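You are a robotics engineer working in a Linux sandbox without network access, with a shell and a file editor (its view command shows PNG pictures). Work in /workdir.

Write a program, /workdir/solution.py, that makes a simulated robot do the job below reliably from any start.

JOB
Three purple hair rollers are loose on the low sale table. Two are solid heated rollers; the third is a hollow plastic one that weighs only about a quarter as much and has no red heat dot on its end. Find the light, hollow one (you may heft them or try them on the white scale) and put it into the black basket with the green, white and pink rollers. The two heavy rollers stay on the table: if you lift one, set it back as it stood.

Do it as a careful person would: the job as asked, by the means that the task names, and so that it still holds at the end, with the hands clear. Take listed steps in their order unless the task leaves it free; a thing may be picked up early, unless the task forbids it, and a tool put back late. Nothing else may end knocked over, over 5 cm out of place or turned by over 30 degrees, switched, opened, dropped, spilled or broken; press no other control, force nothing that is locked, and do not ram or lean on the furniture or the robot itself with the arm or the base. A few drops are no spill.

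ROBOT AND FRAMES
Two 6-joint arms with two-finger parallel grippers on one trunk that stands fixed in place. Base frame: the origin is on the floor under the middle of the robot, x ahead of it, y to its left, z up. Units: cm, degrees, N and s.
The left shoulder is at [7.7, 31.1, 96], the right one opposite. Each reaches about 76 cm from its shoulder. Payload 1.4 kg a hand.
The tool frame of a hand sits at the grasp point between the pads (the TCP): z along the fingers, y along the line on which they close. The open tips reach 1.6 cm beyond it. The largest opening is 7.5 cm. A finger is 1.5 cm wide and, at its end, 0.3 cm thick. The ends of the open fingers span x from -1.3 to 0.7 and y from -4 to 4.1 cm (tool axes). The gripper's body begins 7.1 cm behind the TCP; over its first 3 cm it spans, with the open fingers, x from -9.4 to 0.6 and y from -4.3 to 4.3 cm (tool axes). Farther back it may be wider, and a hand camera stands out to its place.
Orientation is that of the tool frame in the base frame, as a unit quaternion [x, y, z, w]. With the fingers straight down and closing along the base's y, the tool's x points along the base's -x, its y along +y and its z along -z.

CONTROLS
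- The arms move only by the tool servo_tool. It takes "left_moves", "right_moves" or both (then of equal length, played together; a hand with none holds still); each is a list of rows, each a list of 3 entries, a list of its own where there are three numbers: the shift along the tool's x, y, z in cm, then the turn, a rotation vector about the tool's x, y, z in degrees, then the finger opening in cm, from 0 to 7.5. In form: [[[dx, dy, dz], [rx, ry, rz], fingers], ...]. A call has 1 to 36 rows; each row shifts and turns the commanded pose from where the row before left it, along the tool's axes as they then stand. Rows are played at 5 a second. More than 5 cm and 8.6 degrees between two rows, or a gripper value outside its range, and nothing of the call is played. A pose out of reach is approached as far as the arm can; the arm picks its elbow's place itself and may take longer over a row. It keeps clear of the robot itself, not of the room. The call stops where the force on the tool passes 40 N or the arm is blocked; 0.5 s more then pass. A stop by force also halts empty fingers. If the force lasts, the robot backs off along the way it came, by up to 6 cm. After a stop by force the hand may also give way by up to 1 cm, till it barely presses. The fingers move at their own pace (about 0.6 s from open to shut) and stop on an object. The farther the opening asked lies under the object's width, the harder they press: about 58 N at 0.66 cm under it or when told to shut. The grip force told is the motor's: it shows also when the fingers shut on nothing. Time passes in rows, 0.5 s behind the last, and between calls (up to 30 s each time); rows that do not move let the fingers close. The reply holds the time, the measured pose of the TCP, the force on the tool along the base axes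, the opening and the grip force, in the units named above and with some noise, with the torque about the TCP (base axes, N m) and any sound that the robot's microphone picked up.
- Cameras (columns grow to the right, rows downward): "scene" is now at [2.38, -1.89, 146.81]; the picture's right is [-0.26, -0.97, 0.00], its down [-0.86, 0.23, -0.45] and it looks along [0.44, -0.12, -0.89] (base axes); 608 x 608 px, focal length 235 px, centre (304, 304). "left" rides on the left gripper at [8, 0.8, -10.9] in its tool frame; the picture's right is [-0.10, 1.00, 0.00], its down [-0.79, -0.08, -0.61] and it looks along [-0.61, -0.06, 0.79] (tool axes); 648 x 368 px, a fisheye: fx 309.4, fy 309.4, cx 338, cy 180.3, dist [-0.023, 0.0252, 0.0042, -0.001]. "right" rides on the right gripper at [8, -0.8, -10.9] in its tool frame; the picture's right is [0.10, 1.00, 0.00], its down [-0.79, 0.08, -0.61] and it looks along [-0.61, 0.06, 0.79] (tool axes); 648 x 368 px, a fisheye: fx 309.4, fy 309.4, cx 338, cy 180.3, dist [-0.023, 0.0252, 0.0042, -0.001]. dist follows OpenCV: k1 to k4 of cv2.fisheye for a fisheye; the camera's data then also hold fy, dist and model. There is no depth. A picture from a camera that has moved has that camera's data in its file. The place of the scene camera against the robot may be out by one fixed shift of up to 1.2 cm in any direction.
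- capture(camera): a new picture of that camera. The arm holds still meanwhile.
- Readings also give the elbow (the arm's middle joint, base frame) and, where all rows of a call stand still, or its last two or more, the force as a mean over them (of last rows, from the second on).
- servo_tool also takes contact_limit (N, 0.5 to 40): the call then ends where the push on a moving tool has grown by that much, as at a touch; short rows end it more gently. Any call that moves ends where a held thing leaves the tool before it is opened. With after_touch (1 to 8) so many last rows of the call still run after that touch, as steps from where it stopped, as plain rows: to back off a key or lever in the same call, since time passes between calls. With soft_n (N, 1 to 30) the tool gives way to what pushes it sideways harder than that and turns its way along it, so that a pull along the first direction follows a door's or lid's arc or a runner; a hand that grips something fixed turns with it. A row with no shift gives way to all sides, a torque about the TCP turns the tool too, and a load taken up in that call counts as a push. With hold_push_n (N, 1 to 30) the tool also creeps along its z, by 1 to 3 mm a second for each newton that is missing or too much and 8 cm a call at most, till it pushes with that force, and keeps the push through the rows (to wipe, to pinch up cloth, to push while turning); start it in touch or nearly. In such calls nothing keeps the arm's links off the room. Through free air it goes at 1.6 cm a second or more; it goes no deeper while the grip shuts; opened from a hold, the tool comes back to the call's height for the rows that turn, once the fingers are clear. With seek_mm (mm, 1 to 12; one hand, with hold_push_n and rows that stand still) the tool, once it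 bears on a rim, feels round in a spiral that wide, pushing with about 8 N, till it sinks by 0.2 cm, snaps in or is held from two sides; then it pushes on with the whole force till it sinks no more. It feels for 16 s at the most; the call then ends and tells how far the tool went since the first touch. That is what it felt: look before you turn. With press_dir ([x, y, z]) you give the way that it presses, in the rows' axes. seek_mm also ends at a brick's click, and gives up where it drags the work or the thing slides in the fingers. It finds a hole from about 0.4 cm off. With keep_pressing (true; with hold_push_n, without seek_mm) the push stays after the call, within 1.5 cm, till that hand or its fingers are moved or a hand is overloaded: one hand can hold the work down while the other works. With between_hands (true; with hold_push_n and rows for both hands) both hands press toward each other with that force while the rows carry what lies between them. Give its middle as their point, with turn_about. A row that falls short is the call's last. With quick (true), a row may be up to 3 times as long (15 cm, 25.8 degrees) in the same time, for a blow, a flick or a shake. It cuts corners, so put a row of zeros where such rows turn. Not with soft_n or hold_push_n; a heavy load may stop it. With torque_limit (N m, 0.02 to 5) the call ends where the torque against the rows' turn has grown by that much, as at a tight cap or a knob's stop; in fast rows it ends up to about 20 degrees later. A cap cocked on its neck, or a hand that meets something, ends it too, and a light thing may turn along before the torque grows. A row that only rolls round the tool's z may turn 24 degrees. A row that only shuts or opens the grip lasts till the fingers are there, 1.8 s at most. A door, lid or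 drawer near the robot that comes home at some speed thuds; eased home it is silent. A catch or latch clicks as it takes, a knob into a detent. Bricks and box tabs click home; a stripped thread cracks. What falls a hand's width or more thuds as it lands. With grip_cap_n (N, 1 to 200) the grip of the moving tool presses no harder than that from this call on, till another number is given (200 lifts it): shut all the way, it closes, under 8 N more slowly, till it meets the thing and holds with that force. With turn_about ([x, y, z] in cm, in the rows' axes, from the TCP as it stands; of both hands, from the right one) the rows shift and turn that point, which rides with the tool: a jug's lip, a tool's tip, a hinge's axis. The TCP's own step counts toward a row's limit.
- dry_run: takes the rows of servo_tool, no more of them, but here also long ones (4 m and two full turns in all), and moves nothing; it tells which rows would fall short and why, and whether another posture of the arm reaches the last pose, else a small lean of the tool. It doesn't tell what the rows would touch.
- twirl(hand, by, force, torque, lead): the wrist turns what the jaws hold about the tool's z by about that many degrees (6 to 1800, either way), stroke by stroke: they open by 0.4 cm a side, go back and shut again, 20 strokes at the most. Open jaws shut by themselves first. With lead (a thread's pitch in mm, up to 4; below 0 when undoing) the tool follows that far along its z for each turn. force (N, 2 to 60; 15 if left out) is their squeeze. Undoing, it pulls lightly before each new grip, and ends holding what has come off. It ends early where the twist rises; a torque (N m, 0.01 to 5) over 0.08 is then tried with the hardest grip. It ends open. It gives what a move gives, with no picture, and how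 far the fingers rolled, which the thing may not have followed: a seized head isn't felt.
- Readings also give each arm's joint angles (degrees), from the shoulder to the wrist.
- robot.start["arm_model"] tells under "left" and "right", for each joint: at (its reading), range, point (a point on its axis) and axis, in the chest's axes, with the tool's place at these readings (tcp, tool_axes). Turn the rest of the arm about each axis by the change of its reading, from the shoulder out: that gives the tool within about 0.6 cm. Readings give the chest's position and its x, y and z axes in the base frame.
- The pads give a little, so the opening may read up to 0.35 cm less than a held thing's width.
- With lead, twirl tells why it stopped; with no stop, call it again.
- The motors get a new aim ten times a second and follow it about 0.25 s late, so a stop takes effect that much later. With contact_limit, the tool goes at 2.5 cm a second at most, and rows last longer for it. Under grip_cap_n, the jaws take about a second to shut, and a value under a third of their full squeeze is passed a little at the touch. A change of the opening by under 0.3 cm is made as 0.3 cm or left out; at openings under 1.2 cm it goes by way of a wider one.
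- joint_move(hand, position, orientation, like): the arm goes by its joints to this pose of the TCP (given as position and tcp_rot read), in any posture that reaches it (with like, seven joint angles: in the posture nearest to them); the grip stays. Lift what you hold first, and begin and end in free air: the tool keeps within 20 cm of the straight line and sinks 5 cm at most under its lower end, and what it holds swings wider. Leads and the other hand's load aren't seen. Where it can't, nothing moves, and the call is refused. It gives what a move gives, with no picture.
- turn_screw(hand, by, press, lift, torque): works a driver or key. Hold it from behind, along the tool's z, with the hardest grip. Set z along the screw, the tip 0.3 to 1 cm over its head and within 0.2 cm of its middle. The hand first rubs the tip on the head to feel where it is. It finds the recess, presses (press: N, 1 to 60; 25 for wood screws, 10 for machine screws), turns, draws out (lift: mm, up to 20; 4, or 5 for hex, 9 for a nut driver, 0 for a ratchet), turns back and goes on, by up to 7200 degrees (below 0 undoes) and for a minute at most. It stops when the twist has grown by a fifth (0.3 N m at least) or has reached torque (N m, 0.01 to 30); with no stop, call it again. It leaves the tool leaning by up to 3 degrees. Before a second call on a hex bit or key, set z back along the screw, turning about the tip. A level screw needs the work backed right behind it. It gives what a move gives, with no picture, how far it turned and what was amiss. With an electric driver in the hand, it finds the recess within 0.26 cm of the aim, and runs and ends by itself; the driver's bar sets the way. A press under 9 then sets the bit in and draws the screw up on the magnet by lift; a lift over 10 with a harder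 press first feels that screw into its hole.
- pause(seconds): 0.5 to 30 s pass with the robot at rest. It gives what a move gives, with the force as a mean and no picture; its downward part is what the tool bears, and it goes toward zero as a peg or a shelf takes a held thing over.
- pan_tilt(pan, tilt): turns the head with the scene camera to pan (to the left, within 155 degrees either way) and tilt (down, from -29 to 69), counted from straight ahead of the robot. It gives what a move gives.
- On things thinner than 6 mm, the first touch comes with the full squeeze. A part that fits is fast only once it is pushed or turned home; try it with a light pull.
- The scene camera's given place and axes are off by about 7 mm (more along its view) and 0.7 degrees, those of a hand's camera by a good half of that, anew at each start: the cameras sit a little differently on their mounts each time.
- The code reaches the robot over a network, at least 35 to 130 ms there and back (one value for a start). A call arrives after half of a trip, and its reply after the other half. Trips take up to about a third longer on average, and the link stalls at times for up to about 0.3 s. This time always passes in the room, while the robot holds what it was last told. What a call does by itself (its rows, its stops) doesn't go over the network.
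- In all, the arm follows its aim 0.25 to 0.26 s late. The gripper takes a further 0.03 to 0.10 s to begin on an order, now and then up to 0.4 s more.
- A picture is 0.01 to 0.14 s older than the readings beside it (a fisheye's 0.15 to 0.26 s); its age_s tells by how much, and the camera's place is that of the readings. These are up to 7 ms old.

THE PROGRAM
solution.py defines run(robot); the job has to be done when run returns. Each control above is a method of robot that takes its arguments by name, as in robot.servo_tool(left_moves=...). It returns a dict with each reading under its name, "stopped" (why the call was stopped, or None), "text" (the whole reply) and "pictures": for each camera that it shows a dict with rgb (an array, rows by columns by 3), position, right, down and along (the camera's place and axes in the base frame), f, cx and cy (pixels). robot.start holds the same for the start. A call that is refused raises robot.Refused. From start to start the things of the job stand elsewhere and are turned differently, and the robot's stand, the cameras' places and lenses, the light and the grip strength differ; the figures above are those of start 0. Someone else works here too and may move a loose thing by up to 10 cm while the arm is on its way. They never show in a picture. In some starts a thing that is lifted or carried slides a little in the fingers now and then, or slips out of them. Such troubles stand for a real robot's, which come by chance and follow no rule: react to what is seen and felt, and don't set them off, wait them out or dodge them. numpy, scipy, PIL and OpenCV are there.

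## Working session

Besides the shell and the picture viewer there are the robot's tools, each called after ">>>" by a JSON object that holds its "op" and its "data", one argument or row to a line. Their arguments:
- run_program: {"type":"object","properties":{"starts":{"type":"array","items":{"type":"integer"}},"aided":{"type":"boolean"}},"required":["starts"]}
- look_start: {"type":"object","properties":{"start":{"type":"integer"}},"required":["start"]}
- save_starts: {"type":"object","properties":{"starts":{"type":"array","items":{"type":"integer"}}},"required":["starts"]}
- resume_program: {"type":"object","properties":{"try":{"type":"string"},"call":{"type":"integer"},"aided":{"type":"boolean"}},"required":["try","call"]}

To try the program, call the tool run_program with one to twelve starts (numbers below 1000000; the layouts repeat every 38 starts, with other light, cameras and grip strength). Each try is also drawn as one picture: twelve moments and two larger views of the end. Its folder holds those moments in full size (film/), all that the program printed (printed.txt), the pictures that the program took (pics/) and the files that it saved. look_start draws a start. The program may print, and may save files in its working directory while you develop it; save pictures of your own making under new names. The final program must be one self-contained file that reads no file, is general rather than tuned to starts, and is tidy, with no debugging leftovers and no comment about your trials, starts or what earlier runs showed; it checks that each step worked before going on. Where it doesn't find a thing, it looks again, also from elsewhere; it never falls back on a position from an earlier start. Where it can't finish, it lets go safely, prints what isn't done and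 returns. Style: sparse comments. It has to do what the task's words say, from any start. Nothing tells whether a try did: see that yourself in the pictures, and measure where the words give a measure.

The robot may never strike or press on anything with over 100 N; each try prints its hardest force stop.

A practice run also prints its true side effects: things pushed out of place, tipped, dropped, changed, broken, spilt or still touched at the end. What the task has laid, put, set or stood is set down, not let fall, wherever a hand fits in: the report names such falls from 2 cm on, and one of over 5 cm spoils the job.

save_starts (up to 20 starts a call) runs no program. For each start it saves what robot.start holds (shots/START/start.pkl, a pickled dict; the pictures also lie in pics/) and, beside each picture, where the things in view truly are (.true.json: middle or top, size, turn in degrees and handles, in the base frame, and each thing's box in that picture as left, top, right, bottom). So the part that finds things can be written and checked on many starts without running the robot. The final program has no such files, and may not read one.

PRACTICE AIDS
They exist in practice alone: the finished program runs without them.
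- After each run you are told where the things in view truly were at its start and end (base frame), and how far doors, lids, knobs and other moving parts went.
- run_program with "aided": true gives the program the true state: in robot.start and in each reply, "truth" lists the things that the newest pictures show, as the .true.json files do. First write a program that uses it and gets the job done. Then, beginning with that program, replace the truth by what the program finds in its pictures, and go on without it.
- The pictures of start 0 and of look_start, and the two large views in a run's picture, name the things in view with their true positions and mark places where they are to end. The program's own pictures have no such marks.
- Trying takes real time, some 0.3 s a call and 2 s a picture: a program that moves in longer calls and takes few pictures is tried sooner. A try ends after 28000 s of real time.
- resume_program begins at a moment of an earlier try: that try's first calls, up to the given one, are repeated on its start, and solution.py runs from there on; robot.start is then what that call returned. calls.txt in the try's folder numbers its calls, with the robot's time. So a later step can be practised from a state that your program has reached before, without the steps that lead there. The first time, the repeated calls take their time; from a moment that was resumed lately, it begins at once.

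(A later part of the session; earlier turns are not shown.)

```bash
cd /workdir; sed -n 1,560p dev/main.py
```

```text
"""Put the hollow purple hair roller, the one without a red dot, into the black basket.

The cameras track the rollers, the basket and the hands' pose errors together. Grips and
paths are chosen for clearance; when no single grip serves both the pick and the basket,
the roller is stood on a free part of the table and taken again from there.
Units: cm, degrees, N.
"""
import copy
from collections import Counter, namedtuple

import cv2
import numpy as np
from scipy.ndimage import gaussian_filter1d, map_coordinates
from scipy.spatial.transform import Rotation

Shape = namedtuple("Shape", "flange barrel half")
Thing = namedtuple("Thing", "name colour shape centre axis")
Pick = namedtuple("Pick", "cost hand grip heading opening firm")

UP = np.array([0.0, 0.0, 1.0])
SIDE = {"left": 1, "right": -1}
OTHER = {"left": "right", "right": "left"}
TABLE = 70.0
HOLLOW = Shape(2.1, 1.9, 3.2)
HEATED = Shape(1.9, 1.5, 3.0)
ROLLERS = {"hollow": HOLLOW, "heated1": HEATED, "heated2": HEATED}

BASKET_HALF = np.array([13.65, 10.15])
BASKET_TAPER = 0.215
BASKET_WALL = 0.8
BASKET_FLOOR = TABLE + 0.3
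RIM = TABLE + 10.0
STOCK = [(colour, along, across)
         for colour, along in (("green", -7.95), ("white", -2.65), ("pink", 7.95))
         for across in (-3.5, 3.5)]
FREE_ROW = 2.65

UPPER_ARM, FOREARM, FOREARM_BEND, WRIST_LINK = 26.4, 25.22, np.radians(13.78), 7.4
WRIST_TO_TCP = np.array([4.45, 0.0, 16.6])
JOINT_RANGE = np.array([[-110, -30, 2, -88, -88, -118], [110, 118, 175, 88, 88, 118]])
JOINT_PLAY = np.radians([0.2, 0.8, 0.3, 0.3, 0.3, 0.3])
OPEN = 7.5
SLACK = 1.6
GRIP_FORCE, PINCH_FORCE = 20.0, 3.5
HAND_CAMERA = np.array([8.0, 0.0, -10.9])
FINGERTIP = np.array([0.0, 0.0, 1.6])
LEAST_GAP = -0.2
UNREACHABLE = 50.0
CLEAR_DOT = 0.04


class Retry(Exception):
    """A step went wrong in a way that a new look and a new plan may mend."""


class GiveUp(Exception):
    """The job cannot be finished."""


# Geometry

def dot(a, b):
    return (a * b).sum(-1)


def unit(v):
    return v / np.maximum(np.linalg.norm(v, axis=-1, keepdims=True), 1e-9)


def vector(*parts):
    return np.stack(np.broadcast_arrays(*parts), -1).astype(float)


def level(angle):
    return vector(np.cos(np.radians(angle)), np.sin(np.radians(angle)), 0)


def bearing(v):
    return np.degrees(np.arctan2(v[..., 1], v[..., 0]))


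def turn(rotvec):
    rotvec = np.array(rotvec, float)
    matrices = Rotation.from_rotvec(rotvec.reshape(-1, 3), degrees=True).as_matrix()
    return matrices.reshape(rotvec.shape + (3,))


def turn_between(a, b):
    return Rotation.from_matrix(a.swapaxes(-1, -2) @ b).as_rotvec(degrees=True)


def apply(matrix, v):
    return (matrix @ v[..., None])[..., 0]


def tool_axes(heading, tilt):
    """Fingers leaning from straight down toward `heading`, closing level."""
    heading, tilt = np.broadcast_arrays(heading, np.radians(tilt))
    z = level(heading) * np.sin(tilt)[..., None] - UP * np.cos(tilt)[..., None]
    y = level(heading + 90)
    return np.stack([np.cross(y, z), y, z], -1)


def raised(p, rot, lift, slant=0.0):
    """A pose higher up and `slant` times as far back, leaning more to stay in reach."""
    back = rot[..., 2] * [1, 1, 0]
    return p + lift * (UP - slant * back), rot @ turn([0, -0.55 * lift * (1 - slant), 0])


def corner_distance(a, b):
    return np.hypot(np.maximum(a, 0), np.maximum(b, 0)) + np.minimum(np.maximum(a, b), 0)


def disc(radius):
    return cv2.getStructuringElement(cv2.MORPH_ELLIPSE, (2 * radius + 1, 2 * radius + 1))


def minimise(cost, low, high, rows, tries):
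    """Independent random searches, one per row; `cost` takes rows x tries x parameters."""
    rng = np.random.default_rng(0)
    low, high = np.array(low, float), np.array(high, float)
    index = np.arange(rows)
    x = rng.uniform(low, high, (rows, tries, low.shape[-1]))
    for spread in (0.25, 0.12, 0.06, 0.03, 0.015, 0):
        costs = cost(x)
        best = x[index, costs.argmin(1)]
        x = np.clip(best[:, None] + spread * (high - low) * rng.normal(size=x.shape), low, high)
        x[:, 0] = best
    return best, costs.min(1)


def improved(cost, x, span):
    """`x`, or else a clearly cheaper choice within `span` of it."""
    def with_change(y):
        return cost(y) + 0.1 * (((y - x) / np.maximum(span, 1e-9)) ** 2).sum(-1)

    best, costs = minimise(with_change, x - span, x + span, 1, 120)
    return best[0] if costs[0] < cost(x[None, None])[0, 0] - 0.1 else x


# The arms

def arm_base(hand):
    return np.array([6.0, 30.0 * SIDE[hand], 96.0])


def joints_for(hand, p, rot):
    """Joint angles (radians; swing, three pitches, yaw, roll) and the reach left over."""
    wrist = p - rot @ WRIST_TO_TCP - arm_base(hand)
    out, across = level(bearing(wrist)), level(bearing(wrist) + 90)
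    x, z = rot[..., 0], rot[..., 2]
    pitch = np.arctan2(dot(z, out), z[..., 2]) % (2 * np.pi)
    ahead = dot(wrist, out) - 2 - WRIST_LINK * np.sin(pitch)
    above = wrist[..., 2] - WRIST_LINK * np.cos(pitch)
    span = np.hypot(ahead, above)
    bend = np.arccos(np.clip((span ** 2 - UPPER_ARM ** 2 - FOREARM ** 2)
                             / (2 * UPPER_ARM * FOREARM), -1, 1))
    shoulder = np.arctan2(ahead, above) - np.arctan2(FOREARM * np.sin(bend),
                                                     UPPER_ARM + FOREARM * np.cos(bend))
    elbow = bend + FOREARM_BEND
    x0 = out * np.cos(pitch)[..., None] - UP * np.sin(pitch)[..., None]
    joints = vector(np.radians(bearing(wrist)), shoulder, elbow, pitch - shoulder - elbow,
                    np.arcsin(np.clip(dot(z, across), -1, 1)),
                    np.arctan2(dot(x, np.cross(z, x0)), dot(x, x0)))
    return joints, UPPER_ARM + FOREARM - span


def links_for(hand, joints):
    """Shoulder, elbow and wrist points, and the tool's pose."""
    swing, shoulder, elbow, pitch, yaw, roll = np.moveaxis(joints[..., None], -2, 0)
    out, across = level(np.degrees(swing[..., 0])), level(np.degrees(swing[..., 0]) + 90)

    def link(angle):
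        return out * np.sin(angle) + UP * np.cos(angle)

    last = shoulder + elbow + pitch
    points = np.cumsum([arm_base(hand) + 2 * out, UPPER_ARM * link(shoulder),
                        FOREARM * link(shoulder + elbow - FOREARM_BEND),
                        WRIST_LINK * link(last)], 0)
    z = link(last) * np.cos(yaw) + across * np.sin(yaw)
    x0 = link(last + np.pi / 2)
    x = x0 * np.cos(roll) + np.cross(z, x0) * np.sin(roll)
    rot = np.stack([x, np.cross(z, x), z], -1)
    return points, points[-1] + rot @ WRIST_TO_TCP, rot


def arm_parts(hand, joints):
    """The arm's links as convex groups of balls (x, y, z, radius)."""
    shoulder, elbow, wrist, yaw = links_for(hand, joints)[0]
    across = level(np.degrees(joints[0]) + 90)
    knee = wrist - 18 * turn(np.degrees(FOREARM_BEND) * across) @ unit(wrist - elbow)
    motor = yaw + 6 * np.cross(unit(yaw - wrist), across)
    sides = [-2.8 * across, 2.8 * across]
    return [np.c_[[shoulder, elbow], [5, 4.5]],
            np.c_[np.vstack([elbow + sides, knee + sides]), [4, 4, 5, 5]],
            np.c_[[knee, wrist], [4.2, 3.8]],
            np.c_[[wrist, yaw, motor], [4.5, 4.5, 4.5]]]


def wrist_offsets(error):
    return np.radians(error) * [0, 0, 0, 1, 1, 1]


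def corrected(part, p, rot, error):
    """A read pose as it truly is: shifted, and turned at the wrist joints or, for the head, in place."""
    if part not in SIDE:
        return p + error[..., :3], rot @ turn(error[..., 3:])
    joints = joints_for(part, p, rot)[0]
    _, turned_p, turned_rot = links_for(part, joints + wrist_offsets(error))
    return p + error[..., :3] + turned_p - links_for(part, joints)[1], turned_rot


def inward(hand, p, rot):
    return unit((arm_base(hand) - p + rot @ WRIST_TO_TCP) * [1, 1, 0])


def finger_points(opening, sign):
    points = []
    for z, back, thick in ((1.5, -0.6, 0.3), (0.4, -1.4, 0.6), (-0.8, -2.4, 1.0), (-2, -3.6, 1.5),
                           (-3.3, -5.3, 2.2), (-4.8, -9.3, 3.3), (-6.4, -9.3, 3.3)):
        for x in np.linspace(back, 0.7, int((0.7 - back) / 2.2) + 2):
            layers = (0, 1) if z > -3 else (0, 0.5, 1) if x > 0 else (1,)
            points += [(x, sign * (opening / 2 + k * thick), z, 0) for k in layers]
    return np.array(points)


def hand_parts(hand, opening):
    """The hand as convex groups of balls (x, y, z, radius) in the tool frame."""
    y = 0.8 * SIDE[hand]
    return [finger_points(opening, 1), finger_points(opening, -1),
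            np.array([(x, y, -7.6, 1) for x in (-8.4, -4.4, -0.4) for y in (-3.6, -1.2, 1.2, 3.6)]),
            np.array([(-4.45, 0, z, 3) for z in (-10.5, -14, -18)]),
            np.array([(x, y, -12.1, 0.5) for x in np.arange(-1, 7.5, 1.2)] + [(8.7, y, -11.9, 1.5)])]


def held_pose(grip):
    """Centre and axis, in the tool frame, of a roller held as (x, y, z, tilt, skew)."""
    tilt, skew = np.radians(grip[..., 3]), np.radians(grip[..., 4])
    return grip[..., :3], vector(-np.sin(tilt) * np.cos(skew), np.sin(skew), -np.cos(tilt) * np.cos(skew))


def by_ends(grip):
    return abs(grip[..., 4]) > 45


def held_width(grip):
    return 2 * np.where(by_ends(grip), HOLLOW.half, HOLLOW.flange)


def release_opening(grip):
    return float(min(held_width(grip).max() + SLACK, OPEN))


def resting_tilt(grip):
    """The tool's tilt at which the held roller stands or lies flat."""
    return grip[..., 3] - 90 * (grip[..., 3] > 80)


def leaning(grip, lean):
    """The same grip with the tool tilted farther."""
    return np.concatenate([apply(turn(vector(0, lean, 0)), grip[:3]), vector(grip[3] + lean, grip[4])], -1)


def grip_choices(lying):
    """Families of grips on a roller at rest: the grips, their costs, and whether they are firm.

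    A pinch with the very tips reaches farthest, but only serves to fetch the roller nearer.
    """
    def family(tilts, below, ahead=0, origin=0, turned=0, skew=0):
        tilts, below, ahead = np.broadcast_arrays(tilts, below, ahead)
        centres = origin + apply(tool_axes(0, tilts).swapaxes(-1, -2), vector(ahead, 0, -below))
        return np.c_[centres, vector(tilts + turned, skew)]

    def combinations(*values):
        return (a.ravel() for a in np.meshgrid(*values))

    if lying:
        tilts = np.arange(0, 57, 4.0)
        return [(family(tilts, 0.6, turned=90 - skew, skew=skew), 0.002 * tilts, True) for skew in (0, 90)]
    tilts, below = combinations(np.arange(-4, 73, 3.0), [0.9, 1.5, 2.1, 2.7])
    firm = family(tilts, below), 0.2 * (below - 0.9) ** 2 + 0.002 * abs(tilts), True
    tilts, below, ahead = combinations(np.arange(35, 73, 3.0), [1.2, 2.1], [-0.4, 0.2, 0.8])
    pinches = family(tilts, below, ahead, FINGERTIP), 0.4 + 0.2 * below + 0.6 * np.exp(ahead), False
    return [firm, pinches]


def roller_points(grip):
    centre, axis = held_pose(grip)
    a = unit(np.cross([1, 0, 0] if by_ends(grip) else [0, 1, 0], axis))
    angle = np.radians(np.arange(0, 360, 30))[:, None]
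    ring = HOLLOW.flange * (np.cos(angle) * a + np.sin(angle) * np.cross(axis, a))
    points = np.vstack([centre + k * HOLLOW.half * axis + ring for k in (-1, -0.35, 0.35, 1)])
    return np.c_[points, np.zeros(len(points))]


# Pictures

def sample(image, uv, order=0):
    return map_coordinates(image, [uv[..., 1], uv[..., 0]], order=order, output=np.float32)


def picture_axes(picture):
    axes = np.array([picture["right"], picture["down"], picture["along"]], float).T
    return Rotation.from_matrix(axes).as_matrix()


class View:
    """One picture, its colour classes, and the frame on which its camera is mounted."""

    def __init__(self, camera, picture, mount):
        self.camera, self.picture, self.mount = camera, picture, mount
        rot = picture_axes(picture) @ mount[1].T
        self.frame = picture["position"] - rot @ mount[0], rot
        rgb = picture["rgb"].astype(np.float32) / 255
        top = rgb.max(2)
        grey = rgb[(top > 0.35) & (top < 0.98) & (np.ptp(rgb, axis=2) < 0.25 * top)]
        if len(grey) > 1000:
            cast = np.median(grey / grey.mean(1, keepdims=True), 0)
            rgb /= np.where(rgb > 0.98, cast.min(), cast)
        self.rgb = cv2.GaussianBlur(rgb, (0, 0), 0.6)
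        hue, sat, val = cv2.split(cv2.cvtColor(self.rgb, cv2.COLOR_RGB2HSV))
        masks = {"purple": (hue > 240) & (hue < np.where(val < 0.6, 312, 296)) & (sat > 0.22) & (val > 0.08),
                 "green": (hue > 125) & (hue < 170) & (sat > 0.25) & (val > 0.55),
                 "pink": (hue > 290) & (hue < 345) & (sat > 0.15) & (val > 0.65),
                 "white": (sat < 0.15) & (val > 0.66),
                 "bright": val > 0.33}
        self.masks = {name: mask.astype(np.float32) for name, mask in masks.items()}
        self.light = self.rgb.mean(2)
        self.purple = (self.rgb[..., 0] + self.rgb[..., 2]) / 2 - self.rgb[..., 1]
        self.clear = np.zeros(hue.shape, np.float32)
        self.clear[3:-3, 3:-3] = 1

    def eye(self, error):
        p, rot = corrected(self.camera, *self.frame, error)
        return p + rot @ self.mount[0], rot @ self.mount[1]

    def project(self, points, eye):
        """Pixels of points (..., n, 3) for an eye, or for one eye per leading index."""
        c = (points - eye[0][..., None, :]) @ eye[1]
        pic = self.picture
        if "dist" in pic:
            r = np.hypot(c[..., 0], c[..., 1]) + 1e-9
            angle = np.arctan2(r, c[..., 2])
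            scale = angle * np.polyval([*pic["dist"][::-1], 1], np.minimum(angle, 1.4) ** 2) / r
        else:
            scale = 1 / np.maximum(c[..., 2], 1.0)
        return (c[..., :2] * scale[..., None] * [pic["f"], pic.get("fy", pic["f"])]
                + [pic["cx"] - 0.5, pic["cy"] - 0.5])

    def without(self, groups, eye):
        """This view less what these convex groups of balls cover."""
        covered = np.zeros(self.clear.shape, np.uint8)
        spokes = unit(np.indices((3, 3, 3)).reshape(3, -1).T - 1.0)
        for balls in groups:
            points = (balls[:, None, :3] + balls[:, None, 3:] * spokes).reshape(-1, 3)
            uv = np.clip(self.project(points, eye), -5000, 5000).astype(np.int32)
            cv2.fillConvexPoly(covered, cv2.convexHull(uv), 1)
        view = copy.copy(self)
        view.clear = self.clear * (cv2.dilate(covered, disc(1)) == 0)
        return view


def probes(thing, eye):
    """Points that should, and points that should not, show a thing's colour."""
    radius, barrel, half = thing.shape
    centre, axis = thing.centre[..., None, :], thing.axis[..., None, :]
    if thing.colour != "purple":
        ring = level(np.arange(0, 360, 60))
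        top = centre + half * axis
        return top + np.vstack([[0, 0, 0], 0.7 * radius * ring]), top + (radius + 0.6) * ring
    to_eye = eye[0][..., None, :] - centre
    axis = axis * np.sign(dot(to_eye, axis))[..., None]
    side = unit(np.cross(axis, to_eye))
    near = np.cross(side, axis)
    inner = [(s * half, 0.75 * t * barrel, 0) for s in (-0.9, -0.3, 0.3, 0.9) for t in (-1, 0, 1)]
    inner += [(s * (half - 0.25), 0.35 * t * radius, -0.7 * s * radius)
              for s in (-1, 1) for t in (-1, 1)]
    outer = [(s * half, t * (radius + 0.5), 0) for s in (-0.8, 0, 0.8) for t in (-1, 1)]
    outer += [(s * (half + 0.4), 0.3 * t * radius, -s * (radius + 0.4))
              for s in (-1, 1) for t in (-1, 1)]
    return [centre + k[:, :1] * axis + k[:, 1:2] * side + k[:, 2:] * near
            for k in (np.array(inner), np.array(outer))]


def overlap(view, thing, eye):
    """About 1 where the picture shows the thing, -1 where it shows bare table."""
    inner, outer = (view.project(points, eye) for points in probes(thing, eye))
    mask = view.masks[thing.colour]
    hit = sample(mask, inner, 1)
    miss = (1 - hit) * (sample(view.masks["bright"], inner) if thing.colour == "purple" else 0.5)
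    spill = sample(mask, outer, 1) * sample(view.clear, outer)
    return ((hit - miss) * sample(view.clear, inner)).mean(-1) - 0.7 * spill.mean(-1)


def outline(thing, eye):
    """Points and tangents of a purple roller's silhouette, or of another's top edge."""
    radius, barrel, half = thing.shape
    centre, axis = thing.centre, thing.axis
    height = (eye - centre) @ axis
    near = unit(eye - centre - height * axis)
    side = np.cross(axis, near)
    distance = max((eye - centre) @ near, 1e-3)
    angle = np.radians(np.arange(7.5, 360, 15))[:, None]
    ring = np.cos(angle) * near + np.sin(angle) * side
    if thing.colour != "purple":
        return centre + half * axis + radius * ring, np.cross(axis, ring)
    points, tangents = [], []
    facing = np.cos(angle[:, 0]) - radius / distance
    for end in (1, -1):
        arc = ring[facing < -0.2 if end * height > half else facing > 0.2]
        points.append(centre + end * half * axis + radius * arc)
        tangents.append(np.cross(axis, arc))
    if distance > radius:
        cos = barrel / distance
        for sign in (1, -1):
            line = (centre + barrel * (cos * near + sign * np.sqrt(1 - cos ** 2) * side)
                    + np.linspace(-1, 1, 9)[:, None] * (half - 0.8) * axis)
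            for end in (half - 0.2, 0.2 - half):
                rays = line - eye
                crossing = eye + rays * ((end - height) / (rays @ axis + 1e-9))[:, None]
                line = line[np.linalg.norm(crossing - centre - end * axis, axis=1) > radius]
            points.append(line)
            tangents.append(np.tile(axis, (len(line), 1)))
    return np.vstack(points), np.vstack(tangents)


def find_edges(view, colour, uv, normals, span):
    """Where a colour ends along each outward normal, and whether it clearly does."""
    steps = np.arange(-span - 3, span + 3.1, 0.5)
    lines = uv[:, None] + steps[:, None] * normals[:, None]
    profile = sample(view.purple if colour == "purple" else view.light, lines, 1)
    inside, clear = sample(view.masks[colour], lines), sample(view.clear, lines)
    drop = -2 * gaussian_filter1d(profile, 1.5, axis=1, order=1)
    k = np.arange(6, len(steps) - 6)
    strength = drop[:, k] * inside[:, k - 5] * (1 - inside[:, k + 5]) * clear[:, k - 5] * clear[:, k + 5]
    i, j = np.arange(len(uv)), k[strength.argmax(1)]
    before, peak, after = drop[i, j - 1], drop[i, j], drop[i, j + 1]
    shift = np.clip(0.5 * (before - after) / np.minimum(before - 2 * peak + after, -1e-9), -1, 1)
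    return (uv + (steps[j] + 0.5 * shift)[:, None] * normals,
            strength.max(1) > (0.015 if colour == "purple" else 0.03))


# What is where

class World:
    """A joint estimate of the cameras' pose errors, the basket, the rollers and the grip."""

    SIZES = {"scene": 6, "left": 6, "right": 6, "basket": 3, "grip": 5, **dict.fromkeys(ROLLERS, 3)}

    def __init__(self):
        ends = np.cumsum(list(self.SIZES.values()))
        self.at = {name: slice(end - size, end) for (name, size), end in zip(self.SIZES.items(), ends)}
        self.x = np.zeros(ends[-1])
        self.cov = np.eye(ends[-1])
        self.reset("scene", 0, [0.8] * 3 + [0.6] * 3)
        for hand in SIDE:
            self.reset(hand, 0, [0.8] * 3 + [3] * 3)
        self.known = set()
        self.lying = set()
        self.alarms = {name: Counter() for name in self.SIZES}
        self.holder = None
        self.frames = {}
        self.table = None
        self.rng = np.random.default_rng(0)

    def __getitem__(self, name):
        return self.x[self.at[name]].copy()

    def reset(self, name, value, spread):
        block = self.at[name]
        self.x[block] = value
        self.cov[block] = self.cov[:, block] = 0
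        self.loosen(name, spread)

    def loosen(self, name, spread):
        self.cov[self.at[name], self.at[name]] += np.diag(np.square(spread))

    def variants(self, name, values):
        x = np.tile(self.x, (len(values), 1))
        x[:, self.at[name]] = values
        return x

    def eye(self, view):
        return view.eye(self[view.camera])

    def in_basket_frame(self, along, across, basket=None):
        basket = self["basket"] if basket is None else basket
        along, across = np.asarray(along)[..., None], np.asarray(across)[..., None]
        return basket * [1, 1, 0] + along * level(basket[..., 2]) + across * level(basket[..., 2] + 90)

    def outside_basket(self, points):
        """Level distance to the basket's outer wall, negative within."""
        basket = self["basket"]
        offset = points - basket * [1, 1, 0]
        inset = BASKET_TAPER * np.clip(RIM - points[..., 2], 0, RIM - TABLE)
        return corner_distance(abs(offset @ level(basket[2])) - BASKET_HALF[0] + inset,
                               abs(offset @ level(basket[2] + 90)) - BASKET_HALF[1] + inset)

    def ground(self, points):
        return np.where(self.outside_basket(points * [1, 1, 0]) < 0, BASKET_FLOOR, TABLE)

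    def parts(self, name, x=None, lying=None):
        """The rollers that one block of the state stands for."""
        x = self.x if x is None else x
        value = x[..., self.at[name]]
        up = UP + 0 * value[..., :1]
        if name == "basket":
            return [Thing(name, colour, HOLLOW, self.in_basket_frame(along, across, value)
                          + (BASKET_FLOOR + HOLLOW.half) * UP, up) for colour, along, across in STOCK]
        if name == "grip":
            p, rot = corrected(self.holder, *self.frames[self.holder], x[..., self.at[self.holder]])
            centre, axis = held_pose(value)
            return [Thing(name, "purple", HOLLOW, p + apply(rot, centre), apply(rot, axis))]
        shape = ROLLERS[name]
        lying = name in self.lying if lying is None else lying
        height = self.ground(value) + (shape.flange if lying else shape.half)
        return [Thing(name, "purple", shape, vector(value[..., 0], value[..., 1], height),
                      level(value[..., 2]) if lying else up)]

    def roller(self):
        return self.parts("hollow")[0]

    def distance(self, points, without=(), table=True, solid=False):
        """From points to the nearest obstacle; the basket counts as its walls, or as solid."""
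        outside = self.outside_basket(points)
        wall = np.where(solid, outside, abs(outside + BASKET_WALL / 2) - BASKET_WALL / 2)
        nearest = corner_distance(wall, points[..., 2] - RIM)
        if table:
            nearest = np.minimum(nearest, points[..., 2] - TABLE)
        for name in self.known.difference(without):
            for thing in self.parts(name):
                offset = points - thing.centre
                along = offset @ thing.axis
                radial = np.sqrt(np.maximum(np.einsum("...i,...i", offset, offset) - along ** 2, 0))
                nearest = np.minimum(nearest, corner_distance(radial - thing.shape.flange,
                                                              abs(along) - thing.shape.half))
        return nearest

    def in_sight(self, view, thing, points, eye):
        steps = np.arange(0.7, 22, 0.5)
        rays = points[:, None] + steps[:, None] * unit(eye[0] - points)[:, None]
        before_eye = steps < np.linalg.norm(eye[0] - points, axis=1)[:, None]
        blocked = self.distance(rays, (thing.name,), table=False) < np.minimum(0.1 * steps, 0.6)
        seen = ~(blocked & before_eye).any(1) & (sample(view.clear, view.project(points, eye)) > 0)
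        if thing.colour != "purple":
            seen &= unit(eye[0] - points)[:, 2] > 0.25
        return seen

    def absent(self, view, name):
        """Whether the picture shows mostly something else where a thing should be."""
        eye = self.eye(view)
        shares = []
        for thing in self.parts(name):
            points = probes(thing, eye)[0]
            seen, uv = self.in_sight(view, thing, points, eye), view.project(points, eye)
            other = sample(view.masks[thing.colour], uv) == 0
            if thing.colour == "purple":
                other &= sample(view.masks["bright"], uv) > 0
            shares.append([seen.mean(), (seen & other).mean()])
        seen, other = np.mean(shares, 0)
```

```bash
cd /workdir; sed -n 561,990p dev/main.py
```

```text
        return other > max(0.35, 0.55 * seen)

    def tally(self, view, names):
        """How many outline points are in sight, and how many of them lie on an edge."""
        span = 2 if view.camera == "scene" else 3
        return np.hstack([self.trace(view, thing, span)[3:]
                          for name in names for thing in self.parts(name)]).sum(1)

    def misfits(self, view, name):
        seen, found = self.tally(view, [name])
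        return seen >= (20 if name == "basket" else 12) and found < 0.25 * seen

    def hiding(self, view, names, margin=0.0):
        """The view less these purple rollers."""
        eye = self.eye(view)
        outlines = [outline(self.parts(name)[0], eye[0])[0] for name in names]
        return view.without([np.c_[points, np.full(len(points), margin)] for points in outlines], eye)

    def unladen(self, view):
        return self.hiding(view, ["grip"], 0.3) if self.holder else view

    def search(self, views, name, values, steps, lying=None):
        """The best of the values for one block, polished within the given steps."""
        for scale in (0.6, 0.3, 0):
            things = self.parts(name, self.variants(name, values), lying)
            scores = sum(overlap(view, thing, self.eye(view)) for view in views for thing in things)
            best = values[scores.argmax()]
            values = best + scale * np.array(steps) * self.rng.normal(size=(200, len(best)))
            values[0] = best
        return best, scores.max() / len(things)

    def found(self, name, value, spread):
        if np.linalg.norm((value - self[name])[:2]) > 1.5:
            self.alarms[name].clear()
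        self.reset(name, value, spread)
        self.known.add(name)

    @staticmethod
    def grid(centre, radius, step, angles=(0,)):
        line = np.arange(-radius, radius + 0.01, step)
        cells = np.stack(np.meshgrid(line, line, angles), -1).reshape(-1, 3)
        return cells[np.hypot(cells[:, 0], cells[:, 1]) <= radius] + centre * [1, 1, 0]

    def find_basket(self, view):
        eye = self.eye(view)
        cells = self.grid(np.array([45.0, 0, 0]), 95, 1.2)
        tops = Thing("basket", "green", HOLLOW, cells + (BASKET_FLOOR + HOLLOW.half) * UP, UP + 0 * cells)
        greens = cells[overlap(view, tops, eye) > 0.4]
        if not len(greens):
            return False
        yaws = np.arange(0, 360, 6)
        values = np.vstack([(greens[:, None] - along * level(yaws) - across * level(yaws + 90)
                             + yaws[:, None] * UP).reshape(-1, 3) for _, along, across in STOCK[:2]])
        best, score = self.search([view], "basket", values, [1, 1, 5])
        if score < 0.42:
            return False
        self.found("basket", best, [2, 2, 8])
        return True

    def find_roller(self, views, name, centre, radius, better_than=0.45, may_lie=False):
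        views = [self.hiding(view, [other for other in self.known - {name, "basket"}
                                    if overlap(view, self.parts(other)[0], self.eye(view)) > 0.15])
                 for view in views]
        results = []
        for lying in {False, may_lie}:
            values = self.grid(centre, radius, 1.0, np.arange(0, 180, 20) if lying else (0,))
            free = self.distance(values * [1, 1, 0] + (TABLE + 2) * UP, (name,), table=False) > 1
            best, score = self.search(views, name, values[free], [1, 1, 15 * lying], lying)
            results.append((score - 0.15 * lying, lying, best))
        score, lying, best = max(results, key=lambda result: result[0])
        if score < better_than:
            return False
        self.found(name, best, [2, 2, 20])
        self.lying = self.lying - {name} | ({name} if lying else set())
        return True

    def dot_score(self, view, name):
        """Above 0 for a red dot on a roller's top, below 0 for none; the farther the surer."""
        eye = self.eye(view)
        thing = self.parts(name)[0]
        top = thing.centre + thing.shape.half * UP
        ring = level(np.arange(0, 360, 30))
        points = top + np.vstack([[0, 0, 0], 0.35 * ring, 0.7 * ring, 1.4 * ring])
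        ray = eye[0] - top
        if (name in self.lying or unit(ray)[2] < 0.3
                or not self.in_sight(view, thing, points[:25], eye).all()):
            return 0
        uv = view.project(points, eye)
        red, green, blue = (sample(view.rgb[..., k], uv, 1) for k in range(3))
        if np.mean(blue[25:] > 1.15 * green[25:]) < 0.8:
            return 0
        redness = (red - blue) / (red + blue + 1e-3)
        pixels_per_cm2 = view.picture["f"] ** 2 / dot(ray, ray) * unit(ray)[2]
        return np.sort(redness[:25])[-2] - np.median(redness[25:]) - 0.004 * min(pixels_per_cm2, 15)

    def identify(self, views):
        """Name the roller without a dot the hollow one, if the pictures tell."""
        if not self.known.issuperset(ROLLERS):
            return False
        scores = {name: sum(self.dot_score(view, name) for view in views) for name in ROLLERS}
        plain, second, _ = sorted(ROLLERS, key=scores.get)
        if scores[plain] > min(CLEAR_DOT / 2, scores[second] - CLEAR_DOT):
            return False
        order = sorted(ROLLERS, key=lambda name: name != plain)
        places = [self[old] for old in order]
        for name, place in zip(ROLLERS, places):
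            self.reset(name, place, [1, 1, 10])
        self.lying = {name for name, old in zip(ROLLERS, order) if old in self.lying}
        return True

    def align(self, view):
        """A rough camera error, from where the colours lie in the picture."""
        block, eye = self.at[view.camera], self.eye(view)
        things = [thing for name in sorted(self.known) for thing in self.parts(name)
                  if self.in_sight(view, thing, probes(thing, eye)[0], eye).mean() > 0.4]
        root = np.linalg.cholesky(self.cov[block, block])
        best = np.zeros(6)
        for scale in (1.3, 0.5, 0.25):
            draws = best + scale * self.rng.normal(size=(500, 6))
            draws[0] = best
            eyes = view.eye(self[view.camera] + draws @ root.T)
            fit = sum(overlap(view, thing, eyes) for thing in things)
            best = draws[(fit - 0.02 * dot(draws, draws)).argmax()]
        return self[view.camera] + root @ best

    def measure_grip(self, view):
        """Fit how the roller sits in the fingers, where it may have slid, from that hand's camera."""
        view = self.hiding(view, self.known - {"basket"}, 0.5)
        down = np.r_[-view.frame[1][2] * [1, 0, 1], 0, 0]
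        slides = np.arange(-1.2, 1.9, 0.3)
        values = self["grip"] + np.outer(slides, down)
        fits = [self.trace(view, self.parts("grip", x)[0], 4)[4].sum() for x in self.variants("grip", values)]
        best = np.argmax(fits - 3 * abs(slides))
        if fits[best] >= 10:
            self.loosen("grip", [0.15, 0.05, 0.15, 1, 0.5])
            self.cov[self.at["grip"], self.at["grip"]] += (0.05 + slides[best] ** 2) * np.outer(down, down)
            self.refine(view, ["grip"], grip=values[best])

    def refine(self, view, names, **start):
        """Fit the outlines of the named things to the picture's edges."""
        block = self.at[view.camera]
        prior, prior_info = self.x.copy(), np.linalg.inv(self.cov)
        for name, value in start.items():
            self.x[self.at[name]] = value
        noise = 1.0 if view.camera == "scene" else 2.0
        for span in (4, 3, 2, 2) if view.camera == "scene" else (12, 8, 5, 3, 3):
            marks = self.edge_marks(view, names, span)
            if not marks:
                self.x = prior
                return
            for _ in range(2):
                nudged = self.x + np.vstack([np.zeros(len(prior)), 0.01 * np.eye(len(prior))])
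                eyes = view.eye(nudged[:, block])
                things = {name: self.parts(name, nudged) for name in names}
                misfit = []
                for name, k, axis, offsets, normals, edges in marks:
                    thing = things[name][k]
                    swing = np.cross(axis, thing.axis)[:, None]
                    points = thing.centre[:, None] + offsets + np.cross(swing, offsets)
                    misfit.append(dot(view.project(points, eyes) - edges, normals))
                misfit = np.hstack(misfit)
                slope = (misfit[1:] - misfit[0]) / 0.01
                weight = 1 / (1 + (3 * misfit[0] / span) ** 2) / noise ** 2
                info = prior_info + (slope * weight) @ slope.T
                self.x -= np.linalg.solve(info, slope @ (weight * misfit[0]) + prior_info @ (self.x - prior))
        self.cov = np.linalg.inv(info)

    def trace(self, view, thing, span):
        """Outline points, their normals and edges in the picture, and which are seen and found."""
        eye = self.eye(view)
        points, tangents = outline(thing, eye[0])
        uv = view.project(points, eye)
        normals = unit(view.project(points + 0.05 * tangents, eye) - uv)[:, ::-1] * [1, -1]
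        normals *= np.sign(dot(normals, uv - uv.mean(0)))[:, None]
        edges, found = find_edges(view, thing.colour, uv, normals, span)
        seen = self.in_sight(view, thing, points, eye)
        return points, normals, edges, seen, seen & found

    def edge_marks(self, view, names, span):
        marks = []
        for name in names:
            for k, thing in enumerate(self.parts(name)):
                points, normals, edges, _, good = self.trace(view, thing, span)
                if good.sum() >= 6:
                    marks.append((name, k, thing.axis, points[good] - thing.centre, normals[good], edges[good]))
        return marks

    def fit(self, view):
        """Fit all that is known to a picture; gives the estimate as it was before."""
        for name in self.known:
            self.loosen(name, [0.1, 0.1, 0.3])
        before = self.x.copy(), self.cov.copy()
        self.refine(view, sorted(self.known), **{view.camera: self.align(view)})
        return before

    def missing(self, view, names, watch):
        """Forget and return those things that are not where they were.

        A camera that has twice missed a thing which had not moved is no longer believed.
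        """
        lost = [name for name in sorted(names) if self.alarms[name][view.camera] < 2
                and (self.absent(view, name) or name in watch and self.misfits(view, name))]
        for name in lost:
            self.alarms[name][view.camera] += 1
            self.known.remove(name)
        return lost

    def update(self, view, watch=()):
        """Take in a picture, unless things are missing in it; gives their names."""
        rest = self.unladen(view)
        before = self.fit(rest)
        lost = self.missing(rest, self.known, watch)
        if lost:
            self.x, self.cov = before
        elif self.holder not in (None, view.camera):
            self.refine(view, ["grip"])
        return lost

    def agrees(self, view):
        """Take in a picture from a hand that stands by, but only if it fits well."""
        rest = self.unladen(view)
        before = self.fit(rest)
        seen, found = self.tally(rest, self.known)
        if found < max(30, 0.75 * seen):
            self.x, self.cov = before
            return False
        if self.holder not in (None, view.camera):
            self.refine(view, ["grip"])
        return True

    def take_in(self, scene, *others):
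        """The views that fit, less the held roller."""
        self.update(scene, ["basket"])
        if "basket" not in self.known and not self.find_basket(self.unladen(scene)):
            return []
        return [self.unladen(view) for view in (scene, *filter(self.agrees, others))]

    def find_first(self, views):
        self.known.clear()
        if not (self.find_basket(views[0]) and all(self.find_roller(views[:1], name, self["basket"], 48, 0.35)
                                                   for name in [*ROLLERS, *ROLLERS])):
            return False
        self.identify(views[:1])
        if not self.identify(self.take_in(*views)):
            return False
        self.take_in(*views)
        self.map_table(views[0])
        return self.known == {"basket", *ROLLERS}

    def find_again(self, views):
        """Find everything anew: near where it was, or else farther off."""
        for name in self.known:
            self.loosen(name, [0.7, 0.7, 3])
        fitting = self.take_in(*views)
        if not fitting:
            return False
        rollers = sorted(name for name in ROLLERS if name != "hollow" or not self.holder)
        for name in rollers:
            if name == "hollow" and name not in self.known:
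                continue
            if not self.find_roller(fitting, name, self[name], 3, 0.35, may_lie=True):
                self.known.discard(name)
        for name in rollers:
            if name not in self.known:
                self.find_roller(fitting, name, self["basket"], 50, may_lie=True)
        self.take_in(*views)
        if self.identify(fitting):
            self.take_in(*views)
        return self.known == {"basket", *rollers}

    def map_table(self, view):
        """Spots on the table top, each with its distance from anything that is not."""
        line = np.arange(-55, 55, 0.5)
        cells = np.stack(np.meshgrid(line, line, [0]), -1)[:, :, 0] + self["basket"] * [1, 1, 0]
        uv = view.project(cells + TABLE * UP, self.eye(view))
        red, green, blue = (sample(view.rgb[..., k], uv, 1) + 0.02 for k in range(3))
        yellow = cv2.GaussianBlur(np.log((red + green) / 2 / blue), (0, 0), 1)
        plain = (sample(view.clear * view.masks["bright"], uv) > 0) & (abs(yellow) < 0.25)

        corners = self.in_basket_frame(*(np.array([[1, 1, -1, -1], [1, -1, 1, -1]]) * (BASKET_HALF[:, None] - 4)))
        feet = np.vstack([corners] + [self[name] for name in ROLLERS])
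        between = np.zeros(yellow.shape, np.uint8)
        cv2.fillConvexPoly(between, cv2.convexHull(np.int32(2 * (feet - cells[0, 0])[:, :2])), 1)
        between = cv2.dilate(between, disc(3))
        top = between.copy()
        bare = plain & (between > 0) & (self.outside_basket(cells + RIM * UP) > 1)
        far = plain & (cv2.dilate(between, disc(40)) == 0)
        if bare.any() and far.any():
            wood, floor = np.percentile(yellow[bare], 65), np.median(yellow[far])
            if wood - floor > 0.02:
                like = plain & (yellow > wood - 0.4 * (wood - floor)) & (yellow < wood + 0.05)
                like = cv2.morphologyEx(np.uint8(like), cv2.MORPH_OPEN, disc(4))
                _, labels = cv2.connectedComponents(like | between)
                top = np.uint8(labels == labels[between > 0][0])
                top = cv2.morphologyEx(top, cv2.MORPH_CLOSE, disc(8))
        inset = cv2.distanceTransform(top, cv2.DIST_L2, 5)[::5, ::5] / 2
        self.table = cells[::5, ::5][inset > 4], inset[inset > 4]


# Planning

def risk(clearance):
    return 2 * np.exp(-np.maximum(clearance, -1) / 0.7) + 5 * np.maximum(-1 - clearance, 0)


class Planner:
    """Rates and chooses true tool poses."""

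    def __init__(self, world):
        self.world = world
        self.spots, self.onward = np.zeros((0, 3)), np.zeros(0)

    def joints(self, hand, p, rot):
        """The joint readings at a true pose, and the reach left over."""
        error = self.world[hand]
        joints, slack = joints_for(hand, p - error[:3], rot)
        return joints - wrist_offsets(error), slack

    def margin(self, hand, p, rot):
        """Room to the nearest limit of the arm, in cm or in tens of degrees."""
        joints, slack = self.joints(hand, p, rot)
        room = np.minimum(np.degrees(joints) - JOINT_RANGE[0], JOINT_RANGE[1] - np.degrees(joints))
        return np.minimum(slack, room.min(-1) / 10)

    def carried(self, hand, opening):
        held = [roller_points(self.world["grip"])] if self.world.holder == hand else []
        return np.vstack(hand_parts(hand, opening) + held)

    def clearance(self, balls, p, rot, without=()):
        points = p[..., None, :] + balls[:, :3] @ rot.swapaxes(-1, -2)
        gaps = points[..., 2] - RIM - balls[:, 3]
        low = gaps < 3
        beside = np.broadcast_to(self.world.outside_basket(p)[..., None] > 0, low.shape)
        gaps[low] = (self.world.distance(points[low], without, solid=beside[low])
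                     - np.broadcast_to(balls[:, 3], low.shape)[low])
        return gaps.min(-1)

    def station_cost(self, hand, p, rot, opening, slant):
        """Cost of working at tool poses, of the last stretch down to them and of the way up."""
        path = [(p, rot)] + [raised(p, rot, lift, way) for lift in (2, 5) for way in {slant, 0}]
        margin = np.min([self.margin(hand, *pose) for pose in path], 0)
        cost = UNREACHABLE - margin
        ok = margin > 0.25
        balls = np.vstack(hand_parts(hand, opening))
        gap = np.min([self.clearance(balls, q[ok], r[ok], ("hollow",)) for q, r in path], 0)
        swing = np.degrees(abs(joints_for(hand, p[ok], rot[ok])[0][:, 5]))
        cost[ok] = (np.minimum(risk(gap), 15) + 0.6 * UNREACHABLE * (gap < LEAST_GAP)
                    + 0.6 * np.exp(-margin[ok] / 0.5) + 0.1 * (swing / 90) ** 2)
        return cost

    @staticmethod
    def pick_pose(centre, heading, grip):
        rot = tool_axes(heading, resting_tilt(grip))
        return centre - apply(rot, grip[..., :3]), rot

    def pick_cost(self, hand, centre, heading, grip, opening):
        p, rot = self.pick_pose(centre, heading, grip)
        sight = centre + np.multiply.outer([0.3, 0.45, 0.6, 0.8], p + rot @ HAND_CAMERA - centre)
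        hidden = self.world.distance(sight, ("hollow", "basket"), table=False).min(0) < 0.5
        return self.station_cost(hand, p, rot, opening, 1.0) + 0.25 * hidden

    def picks(self, hand, centres, grips, opening, around=None, span=115):
        """For each row of resting places and grips: the best heading and its cost."""
        centres, grips = centres.reshape(-1, 1, 3), grips.reshape(-1, 1, 5)
        around = bearing(centres.mean((0, 1)) - arm_base(hand)) if around is None else around
        best, costs = minimise(lambda x: self.pick_cost(hand, centres, x[..., 0], grips, opening),
                               [around - span], [around + span], max(len(centres), len(grips)), 14)
        return best[:, 0], costs + risk((opening - held_width(grips[:, 0])) / 2 + 0.6)

    def adjusted_pick(self, plan):
        """The planned pick, turned and tilted a little to suit the latest estimates."""
        hand, centre, lying = plan.hand, self.world.roller().centre, "hollow" in self.world.lying

        def cost(x):
            return self.pick_cost(hand, centre, x[..., 0], leaning(plan.grip, x[..., 1]), plan.opening)

        heading = self.square_heading(hand, plan.grip) if lying else plan.heading
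        heading, lean = improved(cost, vector(heading, 0), [0 if lying else 6, 3])
        return plan._replace(heading=heading, grip=leaning(plan.grip, lean))

    def square_heading(self, hand, grip):
        """The heading nearest to straight out that suits a grip on the lying roller."""
        radial = bearing(self.world.roller().centre - arm_base(hand))
        return radial + (self.world["hollow"][2] + grip[4] - radial + 90) % 180 - 90

    def put_pose(self, place, grip):
        """The tool's pose at a place (along and across the basket, heading, drop, lean)."""
        foot = self.world.in_basket_frame(place[..., 0], place[..., 1])
        rot = tool_axes(place[..., 2], resting_tilt(grip) + place[..., 4])
        rise = np.minimum(abs(apply(rot, held_pose(grip)[1])[..., 2]), 1)
        height = (self.world.ground(foot) + np.maximum(place[..., 3], 0)
                  + HOLLOW.half * rise + HOLLOW.flange * np.sqrt(1 - rise ** 2))
        return foot + height[..., None] * UP - apply(rot, grip[..., :3]), rot

    def put_cost(self, hand, place, grip):
        p, rot = self.put_pose(place, grip)
        centre, axis = held_pose(grip)
        room = np.min([self.world.distance(p + apply(rot, centre + k * axis), ("hollow",), table=False)
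                       for k in (-1.8, 1.8)], 0) - HOLLOW.flange
        drop, lean = np.maximum(place[..., 3], 0), place[..., 4] * ~by_ends(grip)
        return (self.station_cost(hand, p, rot, release_opening(grip), 0.0) + 0.7 * risk(room)
                + 0.4 * drop + 0.2 * drop ** 2 + 0.008 * lean ** 2)

    def puts(self, hand, grips, spots=None, tries=40):
        """For each row of grips and table spots: the best place and its cost. No spots: the basket."""
        world, grips = self.world, grips.reshape(-1, 1, 5)
        upright = not by_ends(grips).any() and grips[..., 3].max() <= 80
        lean = 50 if by_ends(grips).any() else 14
        if spots is None:
            middle = vector([FREE_ROW], 0, bearing(world["basket"] - arm_base(hand)), 0, 0)
            span = np.array([1.5, 5, 115, 1.2 if upright else 3.5, lean])
        else:
            offset, yaw = spots - world["basket"] * [1, 1, 0], world["basket"][2]
            middle = vector(offset @ level(yaw), offset @ level(yaw + 90), bearing(spots - arm_base(hand)), 0, 0)
            span = np.array([1, 1, 115, 0, lean])

        def tidied(x):
            return vector(x[..., 0], x[..., 1], x[..., 2], np.maximum(x[..., 3], 0),
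                          x[..., 4] - np.clip(x[..., 4], -6, 6))

        best, costs = minimise(lambda x: self.put_cost(hand, tidied(x), grips), (middle - span)[:, None],
                               (middle + span)[:, None], max(len(grips), len(middle)), tries)
        return tidied(best), costs

    def adjusted_put(self, hand, place):
        """A planned place, changed a little to suit the latest estimates, and its cost."""
        def cost(x):
            return self.put_cost(hand, x, self.world["grip"])

        place = improved(cost, place, [0.6, 0.6, 3, 0.8, 5])
```

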